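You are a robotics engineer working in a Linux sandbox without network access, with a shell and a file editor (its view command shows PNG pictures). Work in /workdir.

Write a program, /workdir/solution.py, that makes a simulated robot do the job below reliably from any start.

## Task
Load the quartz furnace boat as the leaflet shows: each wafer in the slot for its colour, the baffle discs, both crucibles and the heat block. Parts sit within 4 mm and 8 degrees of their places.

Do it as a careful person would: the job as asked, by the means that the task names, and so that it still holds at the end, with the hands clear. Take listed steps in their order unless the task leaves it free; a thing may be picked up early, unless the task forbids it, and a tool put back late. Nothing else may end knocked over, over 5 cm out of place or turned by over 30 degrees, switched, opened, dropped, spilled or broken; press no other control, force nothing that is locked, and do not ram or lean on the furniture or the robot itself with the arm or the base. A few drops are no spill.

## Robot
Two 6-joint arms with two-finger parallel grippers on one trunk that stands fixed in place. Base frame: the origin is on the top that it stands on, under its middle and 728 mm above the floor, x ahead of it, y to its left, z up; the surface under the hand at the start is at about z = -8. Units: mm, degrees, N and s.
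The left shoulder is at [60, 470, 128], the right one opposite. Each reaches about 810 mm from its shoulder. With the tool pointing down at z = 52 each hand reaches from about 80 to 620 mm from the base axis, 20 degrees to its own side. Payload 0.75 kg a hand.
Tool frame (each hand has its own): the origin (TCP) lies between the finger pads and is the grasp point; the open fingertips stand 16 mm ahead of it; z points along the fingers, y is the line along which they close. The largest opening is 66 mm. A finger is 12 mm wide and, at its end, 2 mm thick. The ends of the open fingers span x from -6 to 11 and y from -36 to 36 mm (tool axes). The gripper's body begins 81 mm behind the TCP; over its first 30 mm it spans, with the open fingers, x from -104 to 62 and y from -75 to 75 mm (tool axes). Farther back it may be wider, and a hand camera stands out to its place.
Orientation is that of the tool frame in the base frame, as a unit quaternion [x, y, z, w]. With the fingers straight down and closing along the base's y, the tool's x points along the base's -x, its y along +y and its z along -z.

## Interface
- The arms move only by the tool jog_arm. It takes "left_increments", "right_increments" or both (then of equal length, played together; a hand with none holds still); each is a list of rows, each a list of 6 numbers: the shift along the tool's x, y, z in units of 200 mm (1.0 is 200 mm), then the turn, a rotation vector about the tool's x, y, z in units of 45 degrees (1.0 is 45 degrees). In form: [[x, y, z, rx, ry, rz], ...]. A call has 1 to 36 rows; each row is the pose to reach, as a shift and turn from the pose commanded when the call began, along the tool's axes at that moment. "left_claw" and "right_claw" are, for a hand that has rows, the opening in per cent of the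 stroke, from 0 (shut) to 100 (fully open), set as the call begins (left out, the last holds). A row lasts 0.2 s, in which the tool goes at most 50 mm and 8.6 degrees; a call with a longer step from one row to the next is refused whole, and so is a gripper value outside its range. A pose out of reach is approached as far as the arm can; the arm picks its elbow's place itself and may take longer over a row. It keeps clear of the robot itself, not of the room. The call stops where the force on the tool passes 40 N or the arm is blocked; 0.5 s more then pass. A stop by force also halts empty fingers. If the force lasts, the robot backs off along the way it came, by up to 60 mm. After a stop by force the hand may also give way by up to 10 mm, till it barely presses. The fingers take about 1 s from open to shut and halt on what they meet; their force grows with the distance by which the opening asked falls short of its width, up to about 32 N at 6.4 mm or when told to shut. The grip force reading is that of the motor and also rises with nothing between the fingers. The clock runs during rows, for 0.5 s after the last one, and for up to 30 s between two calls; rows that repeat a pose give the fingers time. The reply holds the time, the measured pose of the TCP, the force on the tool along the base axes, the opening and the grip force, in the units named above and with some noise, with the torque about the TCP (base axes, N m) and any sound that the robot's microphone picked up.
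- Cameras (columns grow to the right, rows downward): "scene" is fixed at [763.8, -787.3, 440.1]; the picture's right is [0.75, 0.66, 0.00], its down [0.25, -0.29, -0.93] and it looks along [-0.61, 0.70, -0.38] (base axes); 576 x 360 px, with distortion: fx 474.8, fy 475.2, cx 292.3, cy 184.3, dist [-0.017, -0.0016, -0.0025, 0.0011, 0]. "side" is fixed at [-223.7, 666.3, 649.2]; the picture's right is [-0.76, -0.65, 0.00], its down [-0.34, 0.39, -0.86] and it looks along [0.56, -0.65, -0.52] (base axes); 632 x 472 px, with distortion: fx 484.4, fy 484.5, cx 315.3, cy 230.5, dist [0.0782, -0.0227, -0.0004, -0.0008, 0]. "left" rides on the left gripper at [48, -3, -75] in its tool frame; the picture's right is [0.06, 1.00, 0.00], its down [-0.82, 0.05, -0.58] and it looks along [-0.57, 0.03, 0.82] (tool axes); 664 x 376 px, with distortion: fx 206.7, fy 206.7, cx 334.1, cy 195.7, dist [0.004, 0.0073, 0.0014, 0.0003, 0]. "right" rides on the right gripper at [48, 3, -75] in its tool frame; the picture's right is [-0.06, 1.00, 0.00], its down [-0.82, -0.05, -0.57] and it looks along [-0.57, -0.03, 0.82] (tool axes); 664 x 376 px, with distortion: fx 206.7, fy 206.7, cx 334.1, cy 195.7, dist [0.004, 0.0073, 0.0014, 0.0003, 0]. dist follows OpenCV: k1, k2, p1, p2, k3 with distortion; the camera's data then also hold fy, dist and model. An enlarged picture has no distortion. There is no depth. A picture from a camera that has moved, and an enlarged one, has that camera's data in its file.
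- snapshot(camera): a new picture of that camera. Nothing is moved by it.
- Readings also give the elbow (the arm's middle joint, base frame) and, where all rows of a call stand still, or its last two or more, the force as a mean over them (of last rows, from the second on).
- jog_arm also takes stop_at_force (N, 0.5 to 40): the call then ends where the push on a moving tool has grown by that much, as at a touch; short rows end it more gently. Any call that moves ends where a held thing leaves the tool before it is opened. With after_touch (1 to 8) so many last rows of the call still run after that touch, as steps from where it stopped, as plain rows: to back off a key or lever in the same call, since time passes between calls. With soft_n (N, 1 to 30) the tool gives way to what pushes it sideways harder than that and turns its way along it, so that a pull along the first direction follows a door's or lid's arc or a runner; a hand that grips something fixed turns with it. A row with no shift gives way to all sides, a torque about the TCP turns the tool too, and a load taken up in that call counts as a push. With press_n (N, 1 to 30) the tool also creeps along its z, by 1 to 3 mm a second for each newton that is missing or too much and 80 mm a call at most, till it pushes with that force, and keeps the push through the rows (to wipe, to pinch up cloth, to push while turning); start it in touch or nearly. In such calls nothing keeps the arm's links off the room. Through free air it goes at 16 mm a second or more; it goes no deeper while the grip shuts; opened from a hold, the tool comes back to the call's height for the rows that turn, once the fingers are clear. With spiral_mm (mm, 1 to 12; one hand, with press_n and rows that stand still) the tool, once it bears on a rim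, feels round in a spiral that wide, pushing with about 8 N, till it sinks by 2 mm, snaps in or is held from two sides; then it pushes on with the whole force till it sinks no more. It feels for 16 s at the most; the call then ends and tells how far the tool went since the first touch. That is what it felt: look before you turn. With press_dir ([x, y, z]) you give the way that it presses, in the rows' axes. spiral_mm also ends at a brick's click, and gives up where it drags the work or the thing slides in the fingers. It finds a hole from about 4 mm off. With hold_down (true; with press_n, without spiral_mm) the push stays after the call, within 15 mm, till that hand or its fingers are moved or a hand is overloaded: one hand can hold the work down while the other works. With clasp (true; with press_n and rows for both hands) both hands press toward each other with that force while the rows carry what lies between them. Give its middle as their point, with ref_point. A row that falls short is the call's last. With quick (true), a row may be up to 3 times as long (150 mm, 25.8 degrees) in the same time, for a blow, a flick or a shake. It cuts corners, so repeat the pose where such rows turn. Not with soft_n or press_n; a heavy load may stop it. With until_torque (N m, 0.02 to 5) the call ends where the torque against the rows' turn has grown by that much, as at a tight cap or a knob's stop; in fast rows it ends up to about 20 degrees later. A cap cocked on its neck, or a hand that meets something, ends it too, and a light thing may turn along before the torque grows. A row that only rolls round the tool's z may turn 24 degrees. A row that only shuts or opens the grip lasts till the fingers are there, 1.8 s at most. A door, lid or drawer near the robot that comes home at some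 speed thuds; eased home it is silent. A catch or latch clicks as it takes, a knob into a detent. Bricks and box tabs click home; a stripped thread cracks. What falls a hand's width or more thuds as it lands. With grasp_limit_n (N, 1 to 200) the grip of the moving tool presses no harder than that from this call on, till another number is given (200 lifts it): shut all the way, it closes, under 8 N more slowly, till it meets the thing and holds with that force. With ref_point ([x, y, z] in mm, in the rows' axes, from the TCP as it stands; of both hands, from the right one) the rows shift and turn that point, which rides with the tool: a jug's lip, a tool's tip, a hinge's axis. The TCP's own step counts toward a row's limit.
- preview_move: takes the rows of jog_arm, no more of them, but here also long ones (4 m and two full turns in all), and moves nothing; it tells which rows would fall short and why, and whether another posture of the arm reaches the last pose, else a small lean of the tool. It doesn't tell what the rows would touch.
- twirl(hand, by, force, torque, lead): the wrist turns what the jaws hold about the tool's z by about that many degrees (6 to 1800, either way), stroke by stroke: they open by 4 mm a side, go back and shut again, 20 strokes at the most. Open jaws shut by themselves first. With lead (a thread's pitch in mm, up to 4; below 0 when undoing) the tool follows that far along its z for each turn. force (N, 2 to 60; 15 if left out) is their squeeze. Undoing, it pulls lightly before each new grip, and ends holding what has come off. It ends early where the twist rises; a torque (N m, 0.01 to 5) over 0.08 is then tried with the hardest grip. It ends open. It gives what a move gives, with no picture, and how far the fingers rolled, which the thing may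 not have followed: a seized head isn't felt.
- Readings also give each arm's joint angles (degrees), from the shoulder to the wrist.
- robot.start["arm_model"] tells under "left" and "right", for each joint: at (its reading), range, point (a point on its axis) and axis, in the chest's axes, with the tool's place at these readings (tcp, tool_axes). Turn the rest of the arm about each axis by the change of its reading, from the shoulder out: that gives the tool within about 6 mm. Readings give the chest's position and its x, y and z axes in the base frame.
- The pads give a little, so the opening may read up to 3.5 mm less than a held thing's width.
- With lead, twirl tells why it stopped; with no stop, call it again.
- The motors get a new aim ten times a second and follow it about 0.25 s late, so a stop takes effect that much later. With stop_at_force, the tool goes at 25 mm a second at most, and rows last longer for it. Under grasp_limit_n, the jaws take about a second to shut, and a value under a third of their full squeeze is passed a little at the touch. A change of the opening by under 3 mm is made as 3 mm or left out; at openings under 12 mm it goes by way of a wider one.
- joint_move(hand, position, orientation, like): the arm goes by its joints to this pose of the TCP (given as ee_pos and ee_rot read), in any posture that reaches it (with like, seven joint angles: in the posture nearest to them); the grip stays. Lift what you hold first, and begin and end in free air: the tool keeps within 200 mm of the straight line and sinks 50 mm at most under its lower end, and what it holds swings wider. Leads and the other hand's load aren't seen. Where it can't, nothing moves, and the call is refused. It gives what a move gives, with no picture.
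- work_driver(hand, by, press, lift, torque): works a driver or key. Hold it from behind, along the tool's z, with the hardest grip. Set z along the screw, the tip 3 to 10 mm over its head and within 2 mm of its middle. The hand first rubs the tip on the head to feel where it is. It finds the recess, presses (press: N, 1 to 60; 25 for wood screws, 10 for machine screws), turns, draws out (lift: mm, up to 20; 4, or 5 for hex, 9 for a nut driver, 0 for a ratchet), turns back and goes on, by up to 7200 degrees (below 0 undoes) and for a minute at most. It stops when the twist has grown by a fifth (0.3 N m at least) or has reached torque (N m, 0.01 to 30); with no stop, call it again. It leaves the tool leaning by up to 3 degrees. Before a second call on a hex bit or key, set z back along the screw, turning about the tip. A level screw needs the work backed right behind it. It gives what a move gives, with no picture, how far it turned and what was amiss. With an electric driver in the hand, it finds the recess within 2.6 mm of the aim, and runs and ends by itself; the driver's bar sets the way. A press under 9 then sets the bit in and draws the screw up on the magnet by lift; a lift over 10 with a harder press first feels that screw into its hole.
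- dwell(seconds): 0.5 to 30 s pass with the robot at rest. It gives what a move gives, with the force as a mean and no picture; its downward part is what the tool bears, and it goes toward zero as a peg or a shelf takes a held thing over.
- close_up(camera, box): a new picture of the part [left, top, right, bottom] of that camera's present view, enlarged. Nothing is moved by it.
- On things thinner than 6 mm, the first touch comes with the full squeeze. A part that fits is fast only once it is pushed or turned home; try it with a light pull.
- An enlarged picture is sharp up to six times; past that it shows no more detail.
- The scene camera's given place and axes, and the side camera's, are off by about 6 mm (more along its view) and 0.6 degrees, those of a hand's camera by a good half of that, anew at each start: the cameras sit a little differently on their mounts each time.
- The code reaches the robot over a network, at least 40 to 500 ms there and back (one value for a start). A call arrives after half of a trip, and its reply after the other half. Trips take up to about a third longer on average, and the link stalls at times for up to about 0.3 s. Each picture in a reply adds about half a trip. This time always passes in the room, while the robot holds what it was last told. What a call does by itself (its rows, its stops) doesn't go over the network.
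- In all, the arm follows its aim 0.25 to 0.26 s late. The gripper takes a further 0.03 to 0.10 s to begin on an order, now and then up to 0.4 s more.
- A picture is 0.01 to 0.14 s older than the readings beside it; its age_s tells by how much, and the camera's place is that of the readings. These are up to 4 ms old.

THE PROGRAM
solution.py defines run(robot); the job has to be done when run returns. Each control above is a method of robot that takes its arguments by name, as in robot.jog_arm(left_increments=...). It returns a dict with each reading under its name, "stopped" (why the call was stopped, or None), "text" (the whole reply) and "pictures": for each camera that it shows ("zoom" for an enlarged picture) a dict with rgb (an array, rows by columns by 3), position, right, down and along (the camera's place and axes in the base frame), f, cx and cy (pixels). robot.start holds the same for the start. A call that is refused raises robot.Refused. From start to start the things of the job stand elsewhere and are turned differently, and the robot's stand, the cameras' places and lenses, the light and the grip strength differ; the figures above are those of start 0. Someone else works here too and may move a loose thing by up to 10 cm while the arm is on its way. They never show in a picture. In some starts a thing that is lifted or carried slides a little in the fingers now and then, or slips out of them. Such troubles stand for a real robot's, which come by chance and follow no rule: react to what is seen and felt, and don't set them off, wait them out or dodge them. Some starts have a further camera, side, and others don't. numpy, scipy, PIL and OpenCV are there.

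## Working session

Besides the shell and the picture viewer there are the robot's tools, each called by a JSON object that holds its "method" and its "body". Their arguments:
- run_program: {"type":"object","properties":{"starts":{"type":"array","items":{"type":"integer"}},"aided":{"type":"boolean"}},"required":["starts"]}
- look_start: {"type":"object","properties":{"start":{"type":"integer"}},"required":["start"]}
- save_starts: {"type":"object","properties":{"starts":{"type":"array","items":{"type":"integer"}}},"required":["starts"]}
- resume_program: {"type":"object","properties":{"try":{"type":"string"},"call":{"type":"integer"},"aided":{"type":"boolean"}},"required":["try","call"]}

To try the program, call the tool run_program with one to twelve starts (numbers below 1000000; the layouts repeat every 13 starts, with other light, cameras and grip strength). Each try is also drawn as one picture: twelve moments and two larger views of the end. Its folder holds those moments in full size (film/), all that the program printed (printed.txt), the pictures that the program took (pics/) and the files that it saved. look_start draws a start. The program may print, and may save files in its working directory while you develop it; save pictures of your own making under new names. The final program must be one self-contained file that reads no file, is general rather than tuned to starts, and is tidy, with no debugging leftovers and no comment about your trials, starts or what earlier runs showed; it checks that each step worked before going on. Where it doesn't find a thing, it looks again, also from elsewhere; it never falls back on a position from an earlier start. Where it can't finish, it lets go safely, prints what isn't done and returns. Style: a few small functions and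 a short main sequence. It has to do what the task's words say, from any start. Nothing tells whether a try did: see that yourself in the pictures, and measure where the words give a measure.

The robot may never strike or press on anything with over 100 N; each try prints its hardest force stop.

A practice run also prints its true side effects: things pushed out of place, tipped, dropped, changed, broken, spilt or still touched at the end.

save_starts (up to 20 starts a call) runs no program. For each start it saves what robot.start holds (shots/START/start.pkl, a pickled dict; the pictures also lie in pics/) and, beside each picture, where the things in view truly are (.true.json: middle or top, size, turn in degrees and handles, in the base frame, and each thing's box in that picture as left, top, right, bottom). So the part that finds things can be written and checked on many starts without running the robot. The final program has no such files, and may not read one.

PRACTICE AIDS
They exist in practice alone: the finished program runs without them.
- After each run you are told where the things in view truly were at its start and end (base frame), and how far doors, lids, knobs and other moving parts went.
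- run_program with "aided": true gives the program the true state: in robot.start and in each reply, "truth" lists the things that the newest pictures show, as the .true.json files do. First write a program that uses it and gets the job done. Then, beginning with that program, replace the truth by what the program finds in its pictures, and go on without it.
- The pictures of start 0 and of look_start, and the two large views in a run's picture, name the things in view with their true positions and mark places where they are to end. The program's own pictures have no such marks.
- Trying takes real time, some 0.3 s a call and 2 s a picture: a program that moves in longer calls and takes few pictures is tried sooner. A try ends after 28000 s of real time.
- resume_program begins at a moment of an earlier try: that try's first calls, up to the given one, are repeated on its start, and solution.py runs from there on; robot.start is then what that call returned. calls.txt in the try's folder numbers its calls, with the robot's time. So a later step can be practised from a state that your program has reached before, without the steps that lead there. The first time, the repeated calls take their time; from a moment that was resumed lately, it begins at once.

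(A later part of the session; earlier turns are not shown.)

{"method": "run_program", "body": {"starts": [20800,21347,22102,23403,24704,26005,27306,28607,29908,31209,32510,33811]}}

```text
start 20800: the program ran to its end; ended at 680 s after 397 calls; force stops 0; side effects: none; picture: runs/027_start20800/film.png
truly, at the start (base frame, mm): coated wafer middle [220.0, 155.0, 29.0], turned 2.0 degrees; dummy wafer middle [250.0, 156.0, 29.0], turned 2.0 degrees; baffle disc middle [280.0, 158.0, 29.0], turned 2.0 degrees; coated wafer middle [310.0, 159.0, 29.0], turned 2.0 degrees; coated wafer middle [340.0, 160.0, 29.0], turned 2.0 degrees; coated wafer middle [245.0, -454.0, 29.0], turned 2.0 degrees; coated wafer middle [274.0, -453.0, 29.0], turned 2.0 degrees; baffle disc middle [304.0, -452.0, 29.0], turned 2.0 degrees; coated wafer middle [334.0, -451.0, 29.0], turned 2.0 degrees; dummy wafer middle [364.0, -450.0, 29.0], turned 2.0 degrees; sulfur crucible middle [426.0, -138.0, 5.0], turned 95.0 degrees; oxide crucible middle [85.0, 117.0, 5.0], turned -79.0 degrees; heat block middle [214.0, -302.0, 17.0], turned 83.0 degrees; gun chimney middle [249.0, 567.0, 89.0], turned -88.0 degrees; ground shield middle [249.0, 567.0, 49.0], turned -88.0 degrees; eroded target middle [246.0, 396.0, 22.0], turned -88.0 degrees
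truly, at the end (base frame, mm): coated wafer middle [311.0, -238.0, 34.0], turned 92.0 degrees; dummy wafer middle [306.0, -107.0, 34.0], turned -88.0 degrees; baffle disc middle [305.0, -85.0, 35.0], turned -88.0 degrees; coated wafer middle [310.0, -217.0, 34.0], turned -88.0 degrees; coated wafer middle [309.0, -195.0, 35.0], turned -88.0 degrees; coated wafer middle [309.0, -173.0, 35.0], turned 92.0 degrees; coated wafer middle [307.0, -129.0, 34.0], turned -87.0 degrees; baffle disc middle [313.0, -283.0, 35.0], turned -88.0 degrees; coated wafer middle [308.0, -151.0, 35.0], turned -88.0 degrees; dummy wafer middle [312.0, -261.0, 34.0], turned -88.0 degrees; sulfur crucible middle [301.0, 19.0, 17.0], turned -88.0 degrees; oxide crucible middle [304.0, -36.0, 17.0], turned -88.0 degrees; heat block middle [314.0, -323.0, 30.0], turned -88.0 degrees; gun chimney middle [249.0, 567.0, 89.0], turned -88.0 degrees; ground shield middle [249.0, 567.0, 49.0], turned -88.0 degrees; eroded target middle [246.0, 396.0, 22.0], turned -88.0 degrees
sulfur crucible: the right arm stopped in row 7 (right hand): the held thing left the tool; the commanded pose is now the measured one
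sulfur crucible: it is not in the fingers

start 21347: the program ran to its end; ended at 634 s after 357 calls; force stops 0; side effects: none; picture: runs/027_start21347/film.png
truly, at the start (base frame, mm): coated wafer middle [216.0, 108.0, 26.0], turned 0.0 degrees; dummy wafer middle [246.0, 108.0, 26.0], turned 0.0 degrees; baffle disc middle [276.0, 108.0, 26.0], turned 0.0 degrees; coated wafer middle [306.0, 108.0, 26.0], turned 0.0 degrees; coated wafer middle [336.0, 108.0, 26.0], turned 0.0 degrees; coated wafer middle [216.0, -502.0, 26.0], turned 0.0 degrees; coated wafer middle [246.0, -502.0, 26.0], turned 0.0 degrees; baffle disc middle [276.0, -502.0, 26.0], turned 0.0 degrees; coated wafer middle [306.0, -502.0, 26.0], turned 0.0 degrees; dummy wafer middle [336.0, -502.0, 26.0], turned 0.0 degrees; sulfur crucible middle [359.0, -197.0, 2.0], turned 2.0 degrees; oxide crucible middle [138.0, 17.0, 2.0], turned 45.0 degrees; heat block middle [490.0, -379.0, 14.0], turned -29.0 degrees; gun chimney middle [261.0, 518.0, 86.0], turned -90.0 degrees; eroded target middle [251.0, 348.0, 19.0], turned -90.0 degrees; magnetron leaflet middle [630.0, 518.0, 123.0], turned -90.0 degrees
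truly, at the end (base frame, mm): coated wafer middle [291.0, -289.0, 32.0], turned 89.0 degrees; dummy wafer middle [291.0, -157.0, 32.0], turned 90.0 degrees; baffle disc middle [291.0, -135.0, 32.0], turned -90.0 degrees; coated wafer middle [291.0, -266.0, 32.0], turned 90.0 degrees; coated wafer middle [291.0, -245.0, 32.0], turned 90.0 degrees; coated wafer middle [291.0, -222.0, 32.0], turned -90.0 degrees; coated wafer middle [291.0, -179.0, 32.0], turned 90.0 degrees; baffle disc middle [291.0, -333.0, 32.0], turned 90.0 degrees; coated wafer middle [291.0, -200.0, 32.0], turned 90.0 degrees; dummy wafer middle [291.0, -310.0, 32.0], turned 90.0 degrees; sulfur crucible middle [291.0, -31.0, 14.0], turned 90.0 degrees; oxide crucible middle [291.0, -87.0, 14.0], turned 90.0 degrees; heat block middle [291.0, -372.0, 27.0], turned -90.0 degrees; gun chimney middle [261.0, 518.0, 86.0], turned -90.0 degrees; eroded target middle [251.0, 348.0, 19.0], turned -90.0 degrees; quartz boat middle [291.0, -197.0, 14.0], turned -90.0 degrees

start 22102: the program ran to its end; ended at 749 s after 393 calls; force stops 0; side effects: none; picture: runs/027_start22102/film.png
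truly, at the start (base frame, mm): coated wafer middle [196.0, 229.0, 33.0], turned 0.0 degrees; dummy wafer middle [226.0, 229.0, 33.0], turned 0.0 degrees; baffle disc middle [255.0, 229.0, 33.0], turned 0.0 degrees; coated wafer middle [286.0, 229.0, 33.0], turned 0.0 degrees; coated wafer middle [316.0, 229.0, 33.0], turned 0.0 degrees; coated wafer middle [196.0, -381.0, 33.0], turned 0.0 degrees; coated wafer middle [226.0, -381.0, 33.0], turned 0.0 degrees; baffle disc middle [256.0, -381.0, 33.0], turned 0.0 degrees; coated wafer middle [286.0, -381.0, 33.0], turned 0.0 degrees; dummy wafer middle [316.0, -381.0, 33.0], turned 0.0 degrees; sulfur crucible middle [410.0, 138.0, 9.0], turned -54.0 degrees; oxide crucible middle [63.0, -82.0, 9.0], turned 90.0 degrees; heat block middle [156.0, -54.0, 21.0], turned 78.0 degrees; quartz boat middle [271.0, -76.0, 21.0], turned -90.0 degrees; furnace boat leaflet middle [538.0, -179.0, 130.0], turned -75.0 degrees
truly, at the end (base frame, mm): coated wafer middle [271.0, -168.0, 39.0], turned -90.0 degrees; dummy wafer middle [271.0, -190.0, 38.0], turned -89.0 degrees; baffle disc middle [271.0, -14.0, 39.0], turned -90.0 degrees; coated wafer middle [271.0, -145.0, 39.0], turned -90.0 degrees; coated wafer middle [271.0, -123.0, 39.0], turned -90.0 degrees; coated wafer middle [271.0, -102.0, 39.0], turned 90.0 degrees; coated wafer middle [271.0, -58.0, 39.0], turned -90.0 degrees; baffle disc middle [271.0, -212.0, 38.0], turned -90.0 degrees; coated wafer middle [271.0, -80.0, 39.0], turned -90.0 degrees; dummy wafer middle [271.0, -36.0, 39.0], turned -90.0 degrees; sulfur crucible middle [271.0, 90.0, 21.0], turned 90.0 degrees; oxide crucible middle [272.0, 35.0, 21.0], turned -90.0 degrees; heat block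 middle [271.0, -252.0, 34.0], turned 90.0 degrees; furnace boat leaflet middle [538.0, -179.0, 130.0], turned -75.0 degrees; magnetron leaflet middle [609.0, 639.0, 130.0], turned -90.0 degrees; quartz boat middle [271.0, -76.0, 21.0], turned -90.0 degrees
sulfur crucible: it is no longer where it was seen

start 23403: the program ran to its end; ended at 655 s after 388 calls; force stops 0; side effects: none; picture: runs/027_start23403/film.png
truly, at the start (base frame, mm): coated wafer middle [233.0, 187.0, 26.0], turned -1.0 degrees; dummy wafer middle [263.0, 186.0, 26.0], turned -1.0 degrees; baffle disc middle [293.0, 186.0, 26.0], turned -1.0 degrees; coated wafer middle [323.0, 186.0, 26.0], turned -1.0 degrees; coated wafer middle [353.0, 185.0, 26.0], turned -1.0 degrees; coated wafer middle [226.0, -423.0, 26.0], turned -1.0 degrees; coated wafer middle [256.0, -424.0, 26.0], turned -1.0 degrees; baffle disc middle [286.0, -424.0, 26.0], turned -1.0 degrees; coated wafer middle [316.0, -424.0, 26.0], turned -1.0 degrees; dummy wafer middle [346.0, -425.0, 26.0], turned -1.0 degrees; sulfur crucible middle [410.0, 236.0, 2.0], turned 162.0 degrees; oxide crucible middle [206.0, -241.0, 2.0], turned 45.0 degrees; heat block middle [156.0, -154.0, 15.0], turned -32.0 degrees; gun chimney middle [282.0, 596.0, 86.0], turned -91.0 degrees; ground shield middle [282.0, 596.0, 47.0], turned -91.0 degrees; eroded target middle [270.0, 426.0, 19.0], turned -91.0 degrees
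truly, at the end (base frame, mm): coated wafer middle [304.0, -211.0, 32.0], turned -90.0 degrees; dummy wafer middle [303.0, -233.0, 32.0], turned -91.0 degrees; baffle disc middle [305.0, -58.0, 32.0], turned 89.0 degrees; coated wafer middle [304.0, -190.0, 32.0], turned -91.0 degrees; coated wafer middle [304.0, -167.0, 32.0], turned -91.0 degrees; coated wafer middle [304.0, -145.0, 32.0], turned -91.0 degrees; coated wafer middle [305.0, -102.0, 32.0], turned 89.0 degrees; baffle disc middle [303.0, -255.0, 32.0], turned -91.0 degrees; coated wafer middle [305.0, -124.0, 32.0], turned -91.0 degrees; dummy wafer middle [305.0, -79.0, 32.0], turned 89.0 degrees; sulfur crucible middle [306.0, 47.0, 14.0], turned -91.0 degrees; oxide crucible middle [306.0, -9.0, 14.0], turned 88.0 degrees; heat block middle [303.0, -295.0, 27.0], turned -91.0 degrees; gun chimney middle [282.0, 596.0, 86.0], turned -91.0 degrees; eroded target middle [270.0, 426.0, 19.0], turned -91.0 degrees; ground shield middle [282.0, 596.0, 47.0], turned -91.0 degrees

start 24704: the program ran to its end; ended at 665 s after 412 calls; force stops 0; side effects: none; picture: runs/027_start24704/film.png
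truly, at the start (base frame, mm): coated wafer middle [201.0, 220.0, 35.0], turned 7.0 degrees; dummy wafer middle [230.0, 223.0, 35.0], turned 7.0 degrees; baffle disc middle [260.0, 227.0, 35.0], turned 7.0 degrees; coated wafer middle [290.0, 231.0, 35.0], turned 7.0 degrees; coated wafer middle [320.0, 235.0, 35.0], turned 7.0 degrees; coated wafer middle [278.0, -385.0, 35.0], turned 7.0 degrees; coated wafer middle [308.0, -382.0, 35.0], turned 7.0 degrees; baffle disc middle [338.0, -378.0, 35.0], turned 7.0 degrees; coated wafer middle [367.0, -374.0, 35.0], turned 7.0 degrees; dummy wafer middle [397.0, -370.0, 35.0], turned 7.0 degrees; sulfur crucible middle [412.0, 190.0, 11.0], turned 117.0 degrees; oxide crucible middle [444.0, 49.0, 11.0], turned -86.0 degrees; heat block middle [477.0, -164.0, 23.0], turned 0.0 degrees; quartz boat middle [314.0, -73.0, 23.0], turned -83.0 degrees; furnace boat leaflet middle [659.0, -127.0, 132.0], turned -79.0 degrees
truly, at the end (base frame, mm): coated wafer middle [326.0, -164.0, 41.0], turned -83.0 degrees; dummy wafer middle [309.0, -34.0, 41.0], turned 98.0 degrees; baffle disc middle [306.0, -12.0, 41.0], turned 97.0 degrees; coated wafer middle [323.0, -143.0, 41.0], turned -83.0 degrees; coated wafer middle [320.0, -121.0, 41.0], turned -82.0 degrees; coated wafer middle [317.0, -99.0, 41.0], turned -83.0 degrees; coated wafer middle [312.0, -55.0, 41.0], turned -83.0 degrees; baffle disc middle [331.0, -208.0, 41.0], turned 97.0 degrees; coated wafer middle [314.0, -78.0, 41.0], turned 97.0 degrees; dummy wafer middle [328.0, -187.0, 41.0], turned -83.0 degrees; sulfur crucible middle [293.0, 91.0, 23.0], turned 98.0 degrees; oxide crucible middle [300.0, 36.0, 23.0], turned -82.0 degrees; heat block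 middle [336.0, -248.0, 36.0], turned 97.0 degrees; eroded target middle [205.0, 462.0, 28.0], turned -83.0 degrees; gun chimney middle [193.0, 632.0, 95.0], turned -83.0 degrees; ground shield middle [193.0, 632.0, 55.0], turned -83.0 degrees

start 26005: the program ran to its end; ended at 700 s after 428 calls; force stops 0; side effects: none; picture: runs/027_start26005/film.png
truly, at the start (base frame, mm): coated wafer middle [232.0, 174.0, 31.0], turned 1.0 degrees; dummy wafer middle [262.0, 174.0, 31.0], turned 1.0 degrees; baffle disc middle [292.0, 175.0, 31.0], turned 1.0 degrees; coated wafer middle [322.0, 175.0, 31.0], turned 1.0 degrees; coated wafer middle [352.0, 176.0, 31.0], turned 1.0 degrees; coated wafer middle [242.0, -436.0, 31.0], turned 1.0 degrees; coated wafer middle [272.0, -436.0, 31.0], turned 1.0 degrees; baffle disc middle [302.0, -435.0, 31.0], turned 1.0 degrees; coated wafer middle [332.0, -435.0, 31.0], turned 1.0 degrees; dummy wafer middle [362.0, -434.0, 31.0], turned 1.0 degrees; sulfur crucible middle [383.0, -148.0, 7.0], turned -15.0 degrees; oxide crucible middle [368.0, 291.0, 7.0], turned 16.0 degrees; heat block middle [572.0, -351.0, 19.0], turned 53.0 degrees; quartz boat middle [312.0, -130.0, 19.0], turned -89.0 degrees; furnace boat leaflet middle [635.0, -34.0, 128.0], turned -80.0 degrees
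truly, at the end (base frame, mm): coated wafer middle [312.0, -134.0, 37.0], turned 91.0 degrees; dummy wafer middle [312.0, -90.0, 37.0], turned -89.0 degrees; baffle disc middle [311.0, -68.0, 37.0], turned -89.0 degrees; coated wafer middle [314.0, -200.0, 37.0], turned -89.0 degrees; coated wafer middle [313.0, -156.0, 37.0], turned -89.0 degrees; coated wafer middle [313.0, -178.0, 37.0], turned 91.0 degrees; coated wafer middle [312.0, -112.0, 37.0], turned -89.0 degrees; baffle disc middle [315.0, -266.0, 37.0], turned -89.0 degrees; coated wafer middle [314.0, -222.0, 37.0], turned 91.0 degrees; dummy wafer middle [314.0, -244.0, 37.0], turned 91.0 degrees; sulfur crucible middle [310.0, 35.0, 19.0], turned 91.0 degrees; oxide crucible middle [311.0, -20.0, 19.0], turned 91.0 degrees; heat block middle [315.0, -306.0, 32.0], turned -89.0 degrees; ground shield middle [271.0, 584.0, 51.0], turned -89.0 degrees; eroded target middle [263.0, 414.0, 24.0], turned -89.0 degrees; quartz boat middle [312.0, -130.0, 19.0], turned -89.0 degrees

start 27306: the program ran to its end; ended at 634 s after 382 calls; force stops 0; side effects: none; picture: runs/027_start27306/film.png
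truly, at the start (base frame, mm): coated wafer middle [220.0, 174.0, 30.0], turned 3.0 degrees; dummy wafer middle [250.0, 175.0, 30.0], turned 3.0 degrees; baffle disc middle [280.0, 176.0, 30.0], turned 3.0 degrees; coated wafer middle [310.0, 178.0, 30.0], turned 3.0 degrees; coated wafer middle [340.0, 179.0, 30.0], turned 3.0 degrees; coated wafer middle [249.0, -436.0, 30.0], turned 3.0 degrees; coated wafer middle [279.0, -434.0, 30.0], turned 3.0 degrees; baffle disc middle [309.0, -433.0, 30.0], turned 3.0 degrees; coated wafer middle [339.0, -431.0, 30.0], turned 3.0 degrees; dummy wafer middle [369.0, -430.0, 30.0], turned 3.0 degrees; sulfur crucible middle [375.0, -131.0, 6.0], turned -25.0 degrees; oxide crucible middle [98.0, -100.0, 6.0], turned 67.0 degrees; heat block middle [160.0, -182.0, 18.0], turned -63.0 degrees; gun chimney middle [246.0, 585.0, 90.0], turned -87.0 degrees; eroded target middle [244.0, 415.0, 23.0], turned -87.0 degrees; ground shield middle [246.0, 585.0, 50.0], turned -87.0 degrees
truly, at the end (base frame, mm): coated wafer middle [309.0, -132.0, 36.0], turned -87.0 degrees; dummy wafer middle [307.0, -88.0, 36.0], turned -87.0 degrees; baffle disc middle [306.0, -66.0, 36.0], turned -87.0 degrees; coated wafer middle [313.0, -198.0, 36.0], turned -87.0 degrees; coated wafer middle [312.0, -176.0, 36.0], turned -87.0 degrees; coated wafer middle [310.0, -154.0, 36.0], turned 93.0 degrees; coated wafer middle [308.0, -110.0, 36.0], turned -87.0 degrees; baffle disc middle [316.0, -264.0, 36.0], turned -87.0 degrees; coated wafer middle [314.0, -220.0, 36.0], turned 93.0 degrees; dummy wafer middle [315.0, -242.0, 36.0], turned 93.0 degrees; sulfur crucible middle [302.0, 37.0, 18.0], turned -87.0 degrees; oxide crucible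 middle [304.0, -18.0, 18.0], turned 92.0 degrees; heat block middle [317.0, -303.0, 31.0], turned -87.0 degrees; gun chimney middle [246.0, 585.0, 90.0], turned -87.0 degrees; ground shield middle [246.0, 585.0, 50.0], turned -87.0 degrees; eroded target middle [244.0, 415.0, 23.0], turned -87.0 degrees

start 28607: the program ran to its end; ended at 642 s after 381 calls; force stops 0; side effects: none; picture: runs/027_start28607/film.png
truly, at the start (base frame, mm): coated wafer middle [245.0, 166.0, 31.0], turned -3.0 degrees; dummy wafer middle [275.0, 165.0, 31.0], turned -3.0 degrees; baffle disc middle [305.0, 163.0, 31.0], turned -3.0 degrees; coated wafer middle [335.0, 162.0, 31.0], turned -3.0 degrees; coated wafer middle [365.0, 160.0, 31.0], turned -3.0 degrees; coated wafer middle [213.0, -443.0, 31.0], turned -3.0 degrees; coated wafer middle [243.0, -444.0, 31.0], turned -3.0 degrees; baffle disc middle [273.0, -446.0, 31.0], turned -3.0 degrees; coated wafer middle [303.0, -447.0, 31.0], turned -3.0 degrees; dummy wafer middle [333.0, -449.0, 31.0], turned -3.0 degrees; sulfur crucible middle [435.0, -236.0, 7.0], turned 118.0 degrees; oxide crucible middle [126.0, -223.0, 7.0], turned 83.0 degrees; heat block middle [363.0, -269.0, 20.0], turned -39.0 degrees; gun chimney middle [312.0, 574.0, 91.0], turned -93.0 degrees; ground shield middle [312.0, 574.0, 52.0], turned -93.0 degrees; eroded target middle [293.0, 404.0, 24.0], turned -93.0 degrees
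truly, at the end (base frame, mm): coated wafer middle [299.0, -234.0, 37.0], turned 87.0 degrees; dummy wafer middle [298.0, -256.0, 37.0], turned -93.0 degrees; baffle disc middle [307.0, -81.0, 37.0], turned -93.0 degrees; coated wafer middle [300.0, -213.0, 37.0], turned -93.0 degrees; coated wafer middle [302.0, -190.0, 37.0], turned -94.0 degrees; coated wafer middle [303.0, -169.0, 37.0], turned 87.0 degrees; coated wafer middle [305.0, -125.0, 37.0], turned 87.0 degrees; baffle disc middle [297.0, -278.0, 37.0], turned -93.0 degrees; coated wafer middle [304.0, -147.0, 37.0], turned -93.0 degrees; dummy wafer middle [306.0, -102.0, 37.0], turned -93.0 degrees; sulfur crucible middle [313.0, 24.0, 19.0], turned -93.0 degrees; oxide crucible middle [310.0, -33.0, 19.0], turned 87.0 degrees; heat block middle [295.0, -317.0, 33.0], turned -93.0 degrees; gun chimney middle [312.0, 574.0, 91.0], turned -93.0 degrees; ground shield middle [312.0, 574.0, 52.0], turned -93.0 degrees; eroded target middle [293.0, 404.0, 24.0], turned -93.0 degrees

start 29908: the program ran to its end; ended at 853 s after 420 calls; force stops 1, the hardest at 40 N; side effects: none; picture: runs/027_start29908/film.png
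truly, at the start (base frame, mm): coated wafer middle [238.0, 156.0, 33.0], turned -3.0 degrees; dummy wafer middle [268.0, 155.0, 33.0], turned -3.0 degrees; baffle disc middle [298.0, 153.0, 33.0], turned -3.0 degrees; coated wafer middle [328.0, 152.0, 33.0], turned -3.0 degrees; coated wafer middle [358.0, 151.0, 33.0], turned -3.0 degrees; coated wafer middle [210.0, -453.0, 33.0], turned -3.0 degrees; coated wafer middle [240.0, -455.0, 33.0], turned -3.0 degrees; baffle disc middle [270.0, -456.0, 33.0], turned -3.0 degrees; coated wafer middle [300.0, -457.0, 33.0], turned -3.0 degrees; dummy wafer middle [330.0, -459.0, 33.0], turned -3.0 degrees; sulfur crucible middle [373.0, -185.0, 9.0], turned -125.0 degrees; oxide crucible middle [209.0, -239.0, 9.0], turned -93.0 degrees; heat block middle [445.0, -542.0, 21.0], turned -102.0 degrees; gun chimney middle [302.0, 564.0, 93.0], turned -93.0 degrees; ground shield middle [302.0, 564.0, 53.0], turned -93.0 degrees; eroded target middle [284.0, 394.0, 26.0], turned -93.0 degrees
truly, at the end (base frame, mm): coated wafer middle [295.0, -244.0, 38.0], turned -93.0 degrees; dummy wafer middle [294.0, -266.0, 39.0], turned 87.0 degrees; baffle disc middle [302.0, -90.0, 38.0], turned -93.0 degrees; coated wafer middle [296.0, -222.0, 38.0], turned -93.0 degrees; coated wafer middle [297.0, -200.0, 38.0], turned -93.0 degrees; coated wafer middle [298.0, -179.0, 39.0], turned 87.0 degrees; coated wafer middle [300.0, -134.0, 39.0], turned 87.0 degrees; baffle disc middle [293.0, -288.0, 38.0], turned 87.0 degrees; coated wafer middle [299.0, -156.0, 39.0], turned 87.0 degrees; dummy wafer middle [301.0, -112.0, 38.0], turned -93.0 degrees; sulfur crucible middle [307.0, 14.0, 21.0], turned -93.0 degrees;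 oxide crucible middle [304.0, -43.0, 21.0], turned 87.0 degrees; heat block middle [291.0, -328.0, 34.0], turned -93.0 degrees; gun chimney middle [302.0, 564.0, 93.0], turned -93.0 degrees; ground shield middle [302.0, 564.0, 53.0], turned -93.0 degrees; eroded target middle [284.0, 394.0, 26.0], turned -93.0 degrees
baffle disc of slot 1: the right arm stopped in row 7 (right hand): the force on the tool passed its limit at 40 N (the readings are from after the stop); the commanded pose is now the measured one

start 31209: the program ran to its end; ended at 57 s after 41 calls; force stops 0; side effects: none; picture: runs/027_start31209/film.png
truly, at the start (base frame, mm): coated wafer middle [172.0, -17.0, 34.0], turned -4.0 degrees; dummy wafer middle [202.0, -19.0, 34.0], turned -4.0 degrees; baffle disc middle [232.0, -21.0, 34.0], turned -4.0 degrees; coated wafer middle [262.0, -23.0, 34.0], turned -4.0 degrees; coated wafer middle [292.0, -25.0, 34.0], turned -4.0 degrees; coated wafer middle [133.0, -626.0, 34.0], turned -4.0 degrees; coated wafer middle [163.0, -628.0, 34.0], turned -4.0 degrees; baffle disc middle [192.0, -630.0, 34.0], turned -4.0 degrees; coated wafer middle [222.0, -632.0, 34.0], turned -4.0 degrees; dummy wafer middle [252.0, -634.0, 34.0], turned -4.0 degrees; sulfur crucible middle [95.0, -313.0, 10.0], turned 109.0 degrees; oxide crucible middle [291.0, -399.0, 10.0], turned 133.0 degrees; heat block middle [335.0, -484.0, 23.0], turned -119.0 degrees; eroded target middle [222.0, 220.0, 27.0], turned -94.0 degrees; quartz boat middle [227.0, -327.0, 22.0], turned -94.0 degrees; furnace boat leaflet middle [558.0, -302.0, 132.0], turned -96.0 degrees
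truly, at the end (base frame, mm): coated wafer middle [172.0, -17.0, 34.0], turned -4.0 degrees; dummy wafer middle [202.0, -19.0, 34.0], turned -4.0 degrees; baffle disc middle [232.0, -21.0, 34.0], turned -4.0 degrees; coated wafer middle [262.0, -23.0, 34.0], turned -4.0 degrees; coated wafer middle [292.0, -25.0, 34.0], turned -4.0 degrees; coated wafer middle [133.0, -626.0, 34.0], turned -4.0 degrees; coated wafer middle [163.0, -628.0, 34.0], turned -4.0 degrees; baffle disc middle [192.0, -630.0, 34.0], turned -4.0 degrees; coated wafer middle [222.0, -632.0, 34.0], turned -4.0 degrees; dummy wafer middle [252.0, -634.0, 34.0], turned -4.0 degrees; sulfur crucible middle [95.0, -313.0, 10.0], turned 109.0 degrees; oxide crucible middle [291.0, -399.0, 10.0], turned 133.0 degrees; heat block middle [335.0, -484.0, 23.0], turned -119.0 degrees; gun chimney middle [243.0, 389.0, 94.0], turned -94.0 degrees; ground shield middle [243.0, 389.0, 54.0], turned -94.0 degrees; scrap tray middle [295.0, 571.0, 12.0], turned -94.0 degrees
Stopped, as the right camera does not find the boat. Not loaded: oxide crucible, sulfur crucible, heat block, wafer, wafer, baffle disc, wafer, wafer, wafer, wafer, baffle disc, wafer, wafer

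start 32510: the program ran to its end; ended at 659 s after 348 calls; force stops 0; side effects: none; picture: runs/027_start32510/film.png
truly, at the start (base frame, mm): coated wafer middle [219.0, 115.0, 33.0], turned 3.0 degrees; dummy wafer middle [249.0, 117.0, 33.0], turned 3.0 degrees; baffle disc middle [279.0, 119.0, 33.0], turned 3.0 degrees; coated wafer middle [309.0, 120.0, 33.0], turned 3.0 degrees; coated wafer middle [339.0, 122.0, 33.0], turned 3.0 degrees; coated wafer middle [252.0, -494.0, 33.0], turned 3.0 degrees; coated wafer middle [282.0, -492.0, 33.0], turned 3.0 degrees; baffle disc middle [312.0, -491.0, 33.0], turned 3.0 degrees; coated wafer middle [342.0, -489.0, 33.0], turned 3.0 degrees; dummy wafer middle [372.0, -487.0, 33.0], turned 3.0 degrees; sulfur crucible middle [154.0, 61.0, 9.0], turned 41.0 degrees; oxide crucible middle [441.0, 201.0, 9.0], turned 41.0 degrees; heat block middle [466.0, -194.0, 21.0], turned -66.0 degrees; gun chimney middle [242.0, 527.0, 93.0], turned -87.0 degrees; ground shield middle [242.0, 527.0, 53.0], turned -87.0 degrees; magnetron leaflet middle [611.0, 547.0, 131.0], turned -87.0 degrees
truly, at the end (base frame, mm): coated wafer middle [315.0, -277.0, 39.0], turned 93.0 degrees; dummy wafer middle [308.0, -146.0, 39.0], turned -87.0 degrees; baffle disc middle [307.0, -124.0, 39.0], turned -87.0 degrees; coated wafer middle [314.0, -255.0, 39.0], turned 93.0 degrees; coated wafer middle [313.0, -233.0, 39.0], turned 93.0 degrees; coated wafer middle [312.0, -211.0, 39.0], turned -87.0 degrees; coated wafer middle [309.0, -167.0, 39.0], turned 93.0 degrees; baffle disc middle [318.0, -321.0, 39.0], turned 93.0 degrees; coated wafer middle [311.0, -189.0, 39.0], turned -87.0 degrees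; dummy wafer middle [316.0, -299.0, 39.0], turned -87.0 degrees; sulfur crucible middle [301.0, -20.0, 21.0], turned 93.0 degrees; oxide crucible middle [304.0, -75.0, 21.0], turned -87.0 degrees; heat block middle [320.0, -361.0, 34.0], turned -87.0 degrees; gun chimney middle [242.0, 527.0, 93.0], turned -87.0 degrees; ground shield middle [242.0, 527.0, 53.0], turned -87.0 degrees; eroded target middle [241.0, 357.0, 26.0], turned -87.0 degrees

start 33811: the program ran to its end; ended at 687 s after 413 calls; force stops 0; side effects: none; picture: runs/027_start33811/film.png
truly, at the start (base frame, mm): coated wafer middle [240.0, 210.0, 35.0], turned 2.0 degrees; dummy wafer middle [270.0, 211.0, 35.0], turned 2.0 degrees; baffle disc middle [300.0, 213.0, 35.0], turned 2.0 degrees; coated wafer middle [330.0, 214.0, 35.0], turned 2.0 degrees; coated wafer middle [360.0, 215.0, 35.0], turned 2.0 degrees; coated wafer middle [266.0, -399.0, 35.0], turned 2.0 degrees; coated wafer middle [296.0, -398.0, 35.0], turned 2.0 degrees; baffle disc middle [326.0, -397.0, 35.0], turned 2.0 degrees; coated wafer middle [356.0, -396.0, 35.0], turned 2.0 degrees; dummy wafer middle [386.0, -394.0, 35.0], turned 2.0 degrees; sulfur crucible middle [447.0, -159.0, 11.0], turned -47.0 degrees; oxide crucible middle [181.0, -240.0, 11.0], turned 125.0 degrees; heat block middle [433.0, -73.0, 23.0], turned 169.0 degrees; quartz boat middle [328.0, -91.0, 23.0], turned -88.0 degrees; furnace boat leaflet middle [624.0, -82.0, 133.0], turned -80.0 degrees
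truly, at the end (base frame, mm): coated wafer middle [332.0, -183.0, 41.0], turned -88.0 degrees; dummy wafer middle [326.0, -52.0, 41.0], turned 93.0 degrees; baffle disc middle [325.0, -30.0, 41.0], turned 93.0 degrees; coated wafer middle [331.0, -161.0, 41.0], turned -88.0 degrees; coated wafer middle [330.0, -140.0, 41.0], turned -88.0 degrees; coated wafer middle [329.0, -118.0, 41.0], turned -88.0 degrees; coated wafer middle [327.0, -74.0, 41.0], turned -88.0 degrees; baffle disc middle [334.0, -227.0, 41.0], turned 92.0 degrees; coated wafer middle [328.0, -96.0, 41.0], turned 93.0 degrees; dummy wafer middle [333.0, -206.0, 41.0], turned 92.0 degrees; sulfur crucible middle [320.0, 74.0, 23.0], turned 92.0 degrees; oxide crucible middle [323.0, 18.0, 23.0], turned 92.0 degrees; heat block middle [335.0, -267.0, 36.0], turned 92.0 degrees; quartz boat middle [328.0, -92.0, 23.0], turned -88.0 degrees; magnetron leaflet middle [636.0, 637.0, 133.0], turned -88.0 degrees
```

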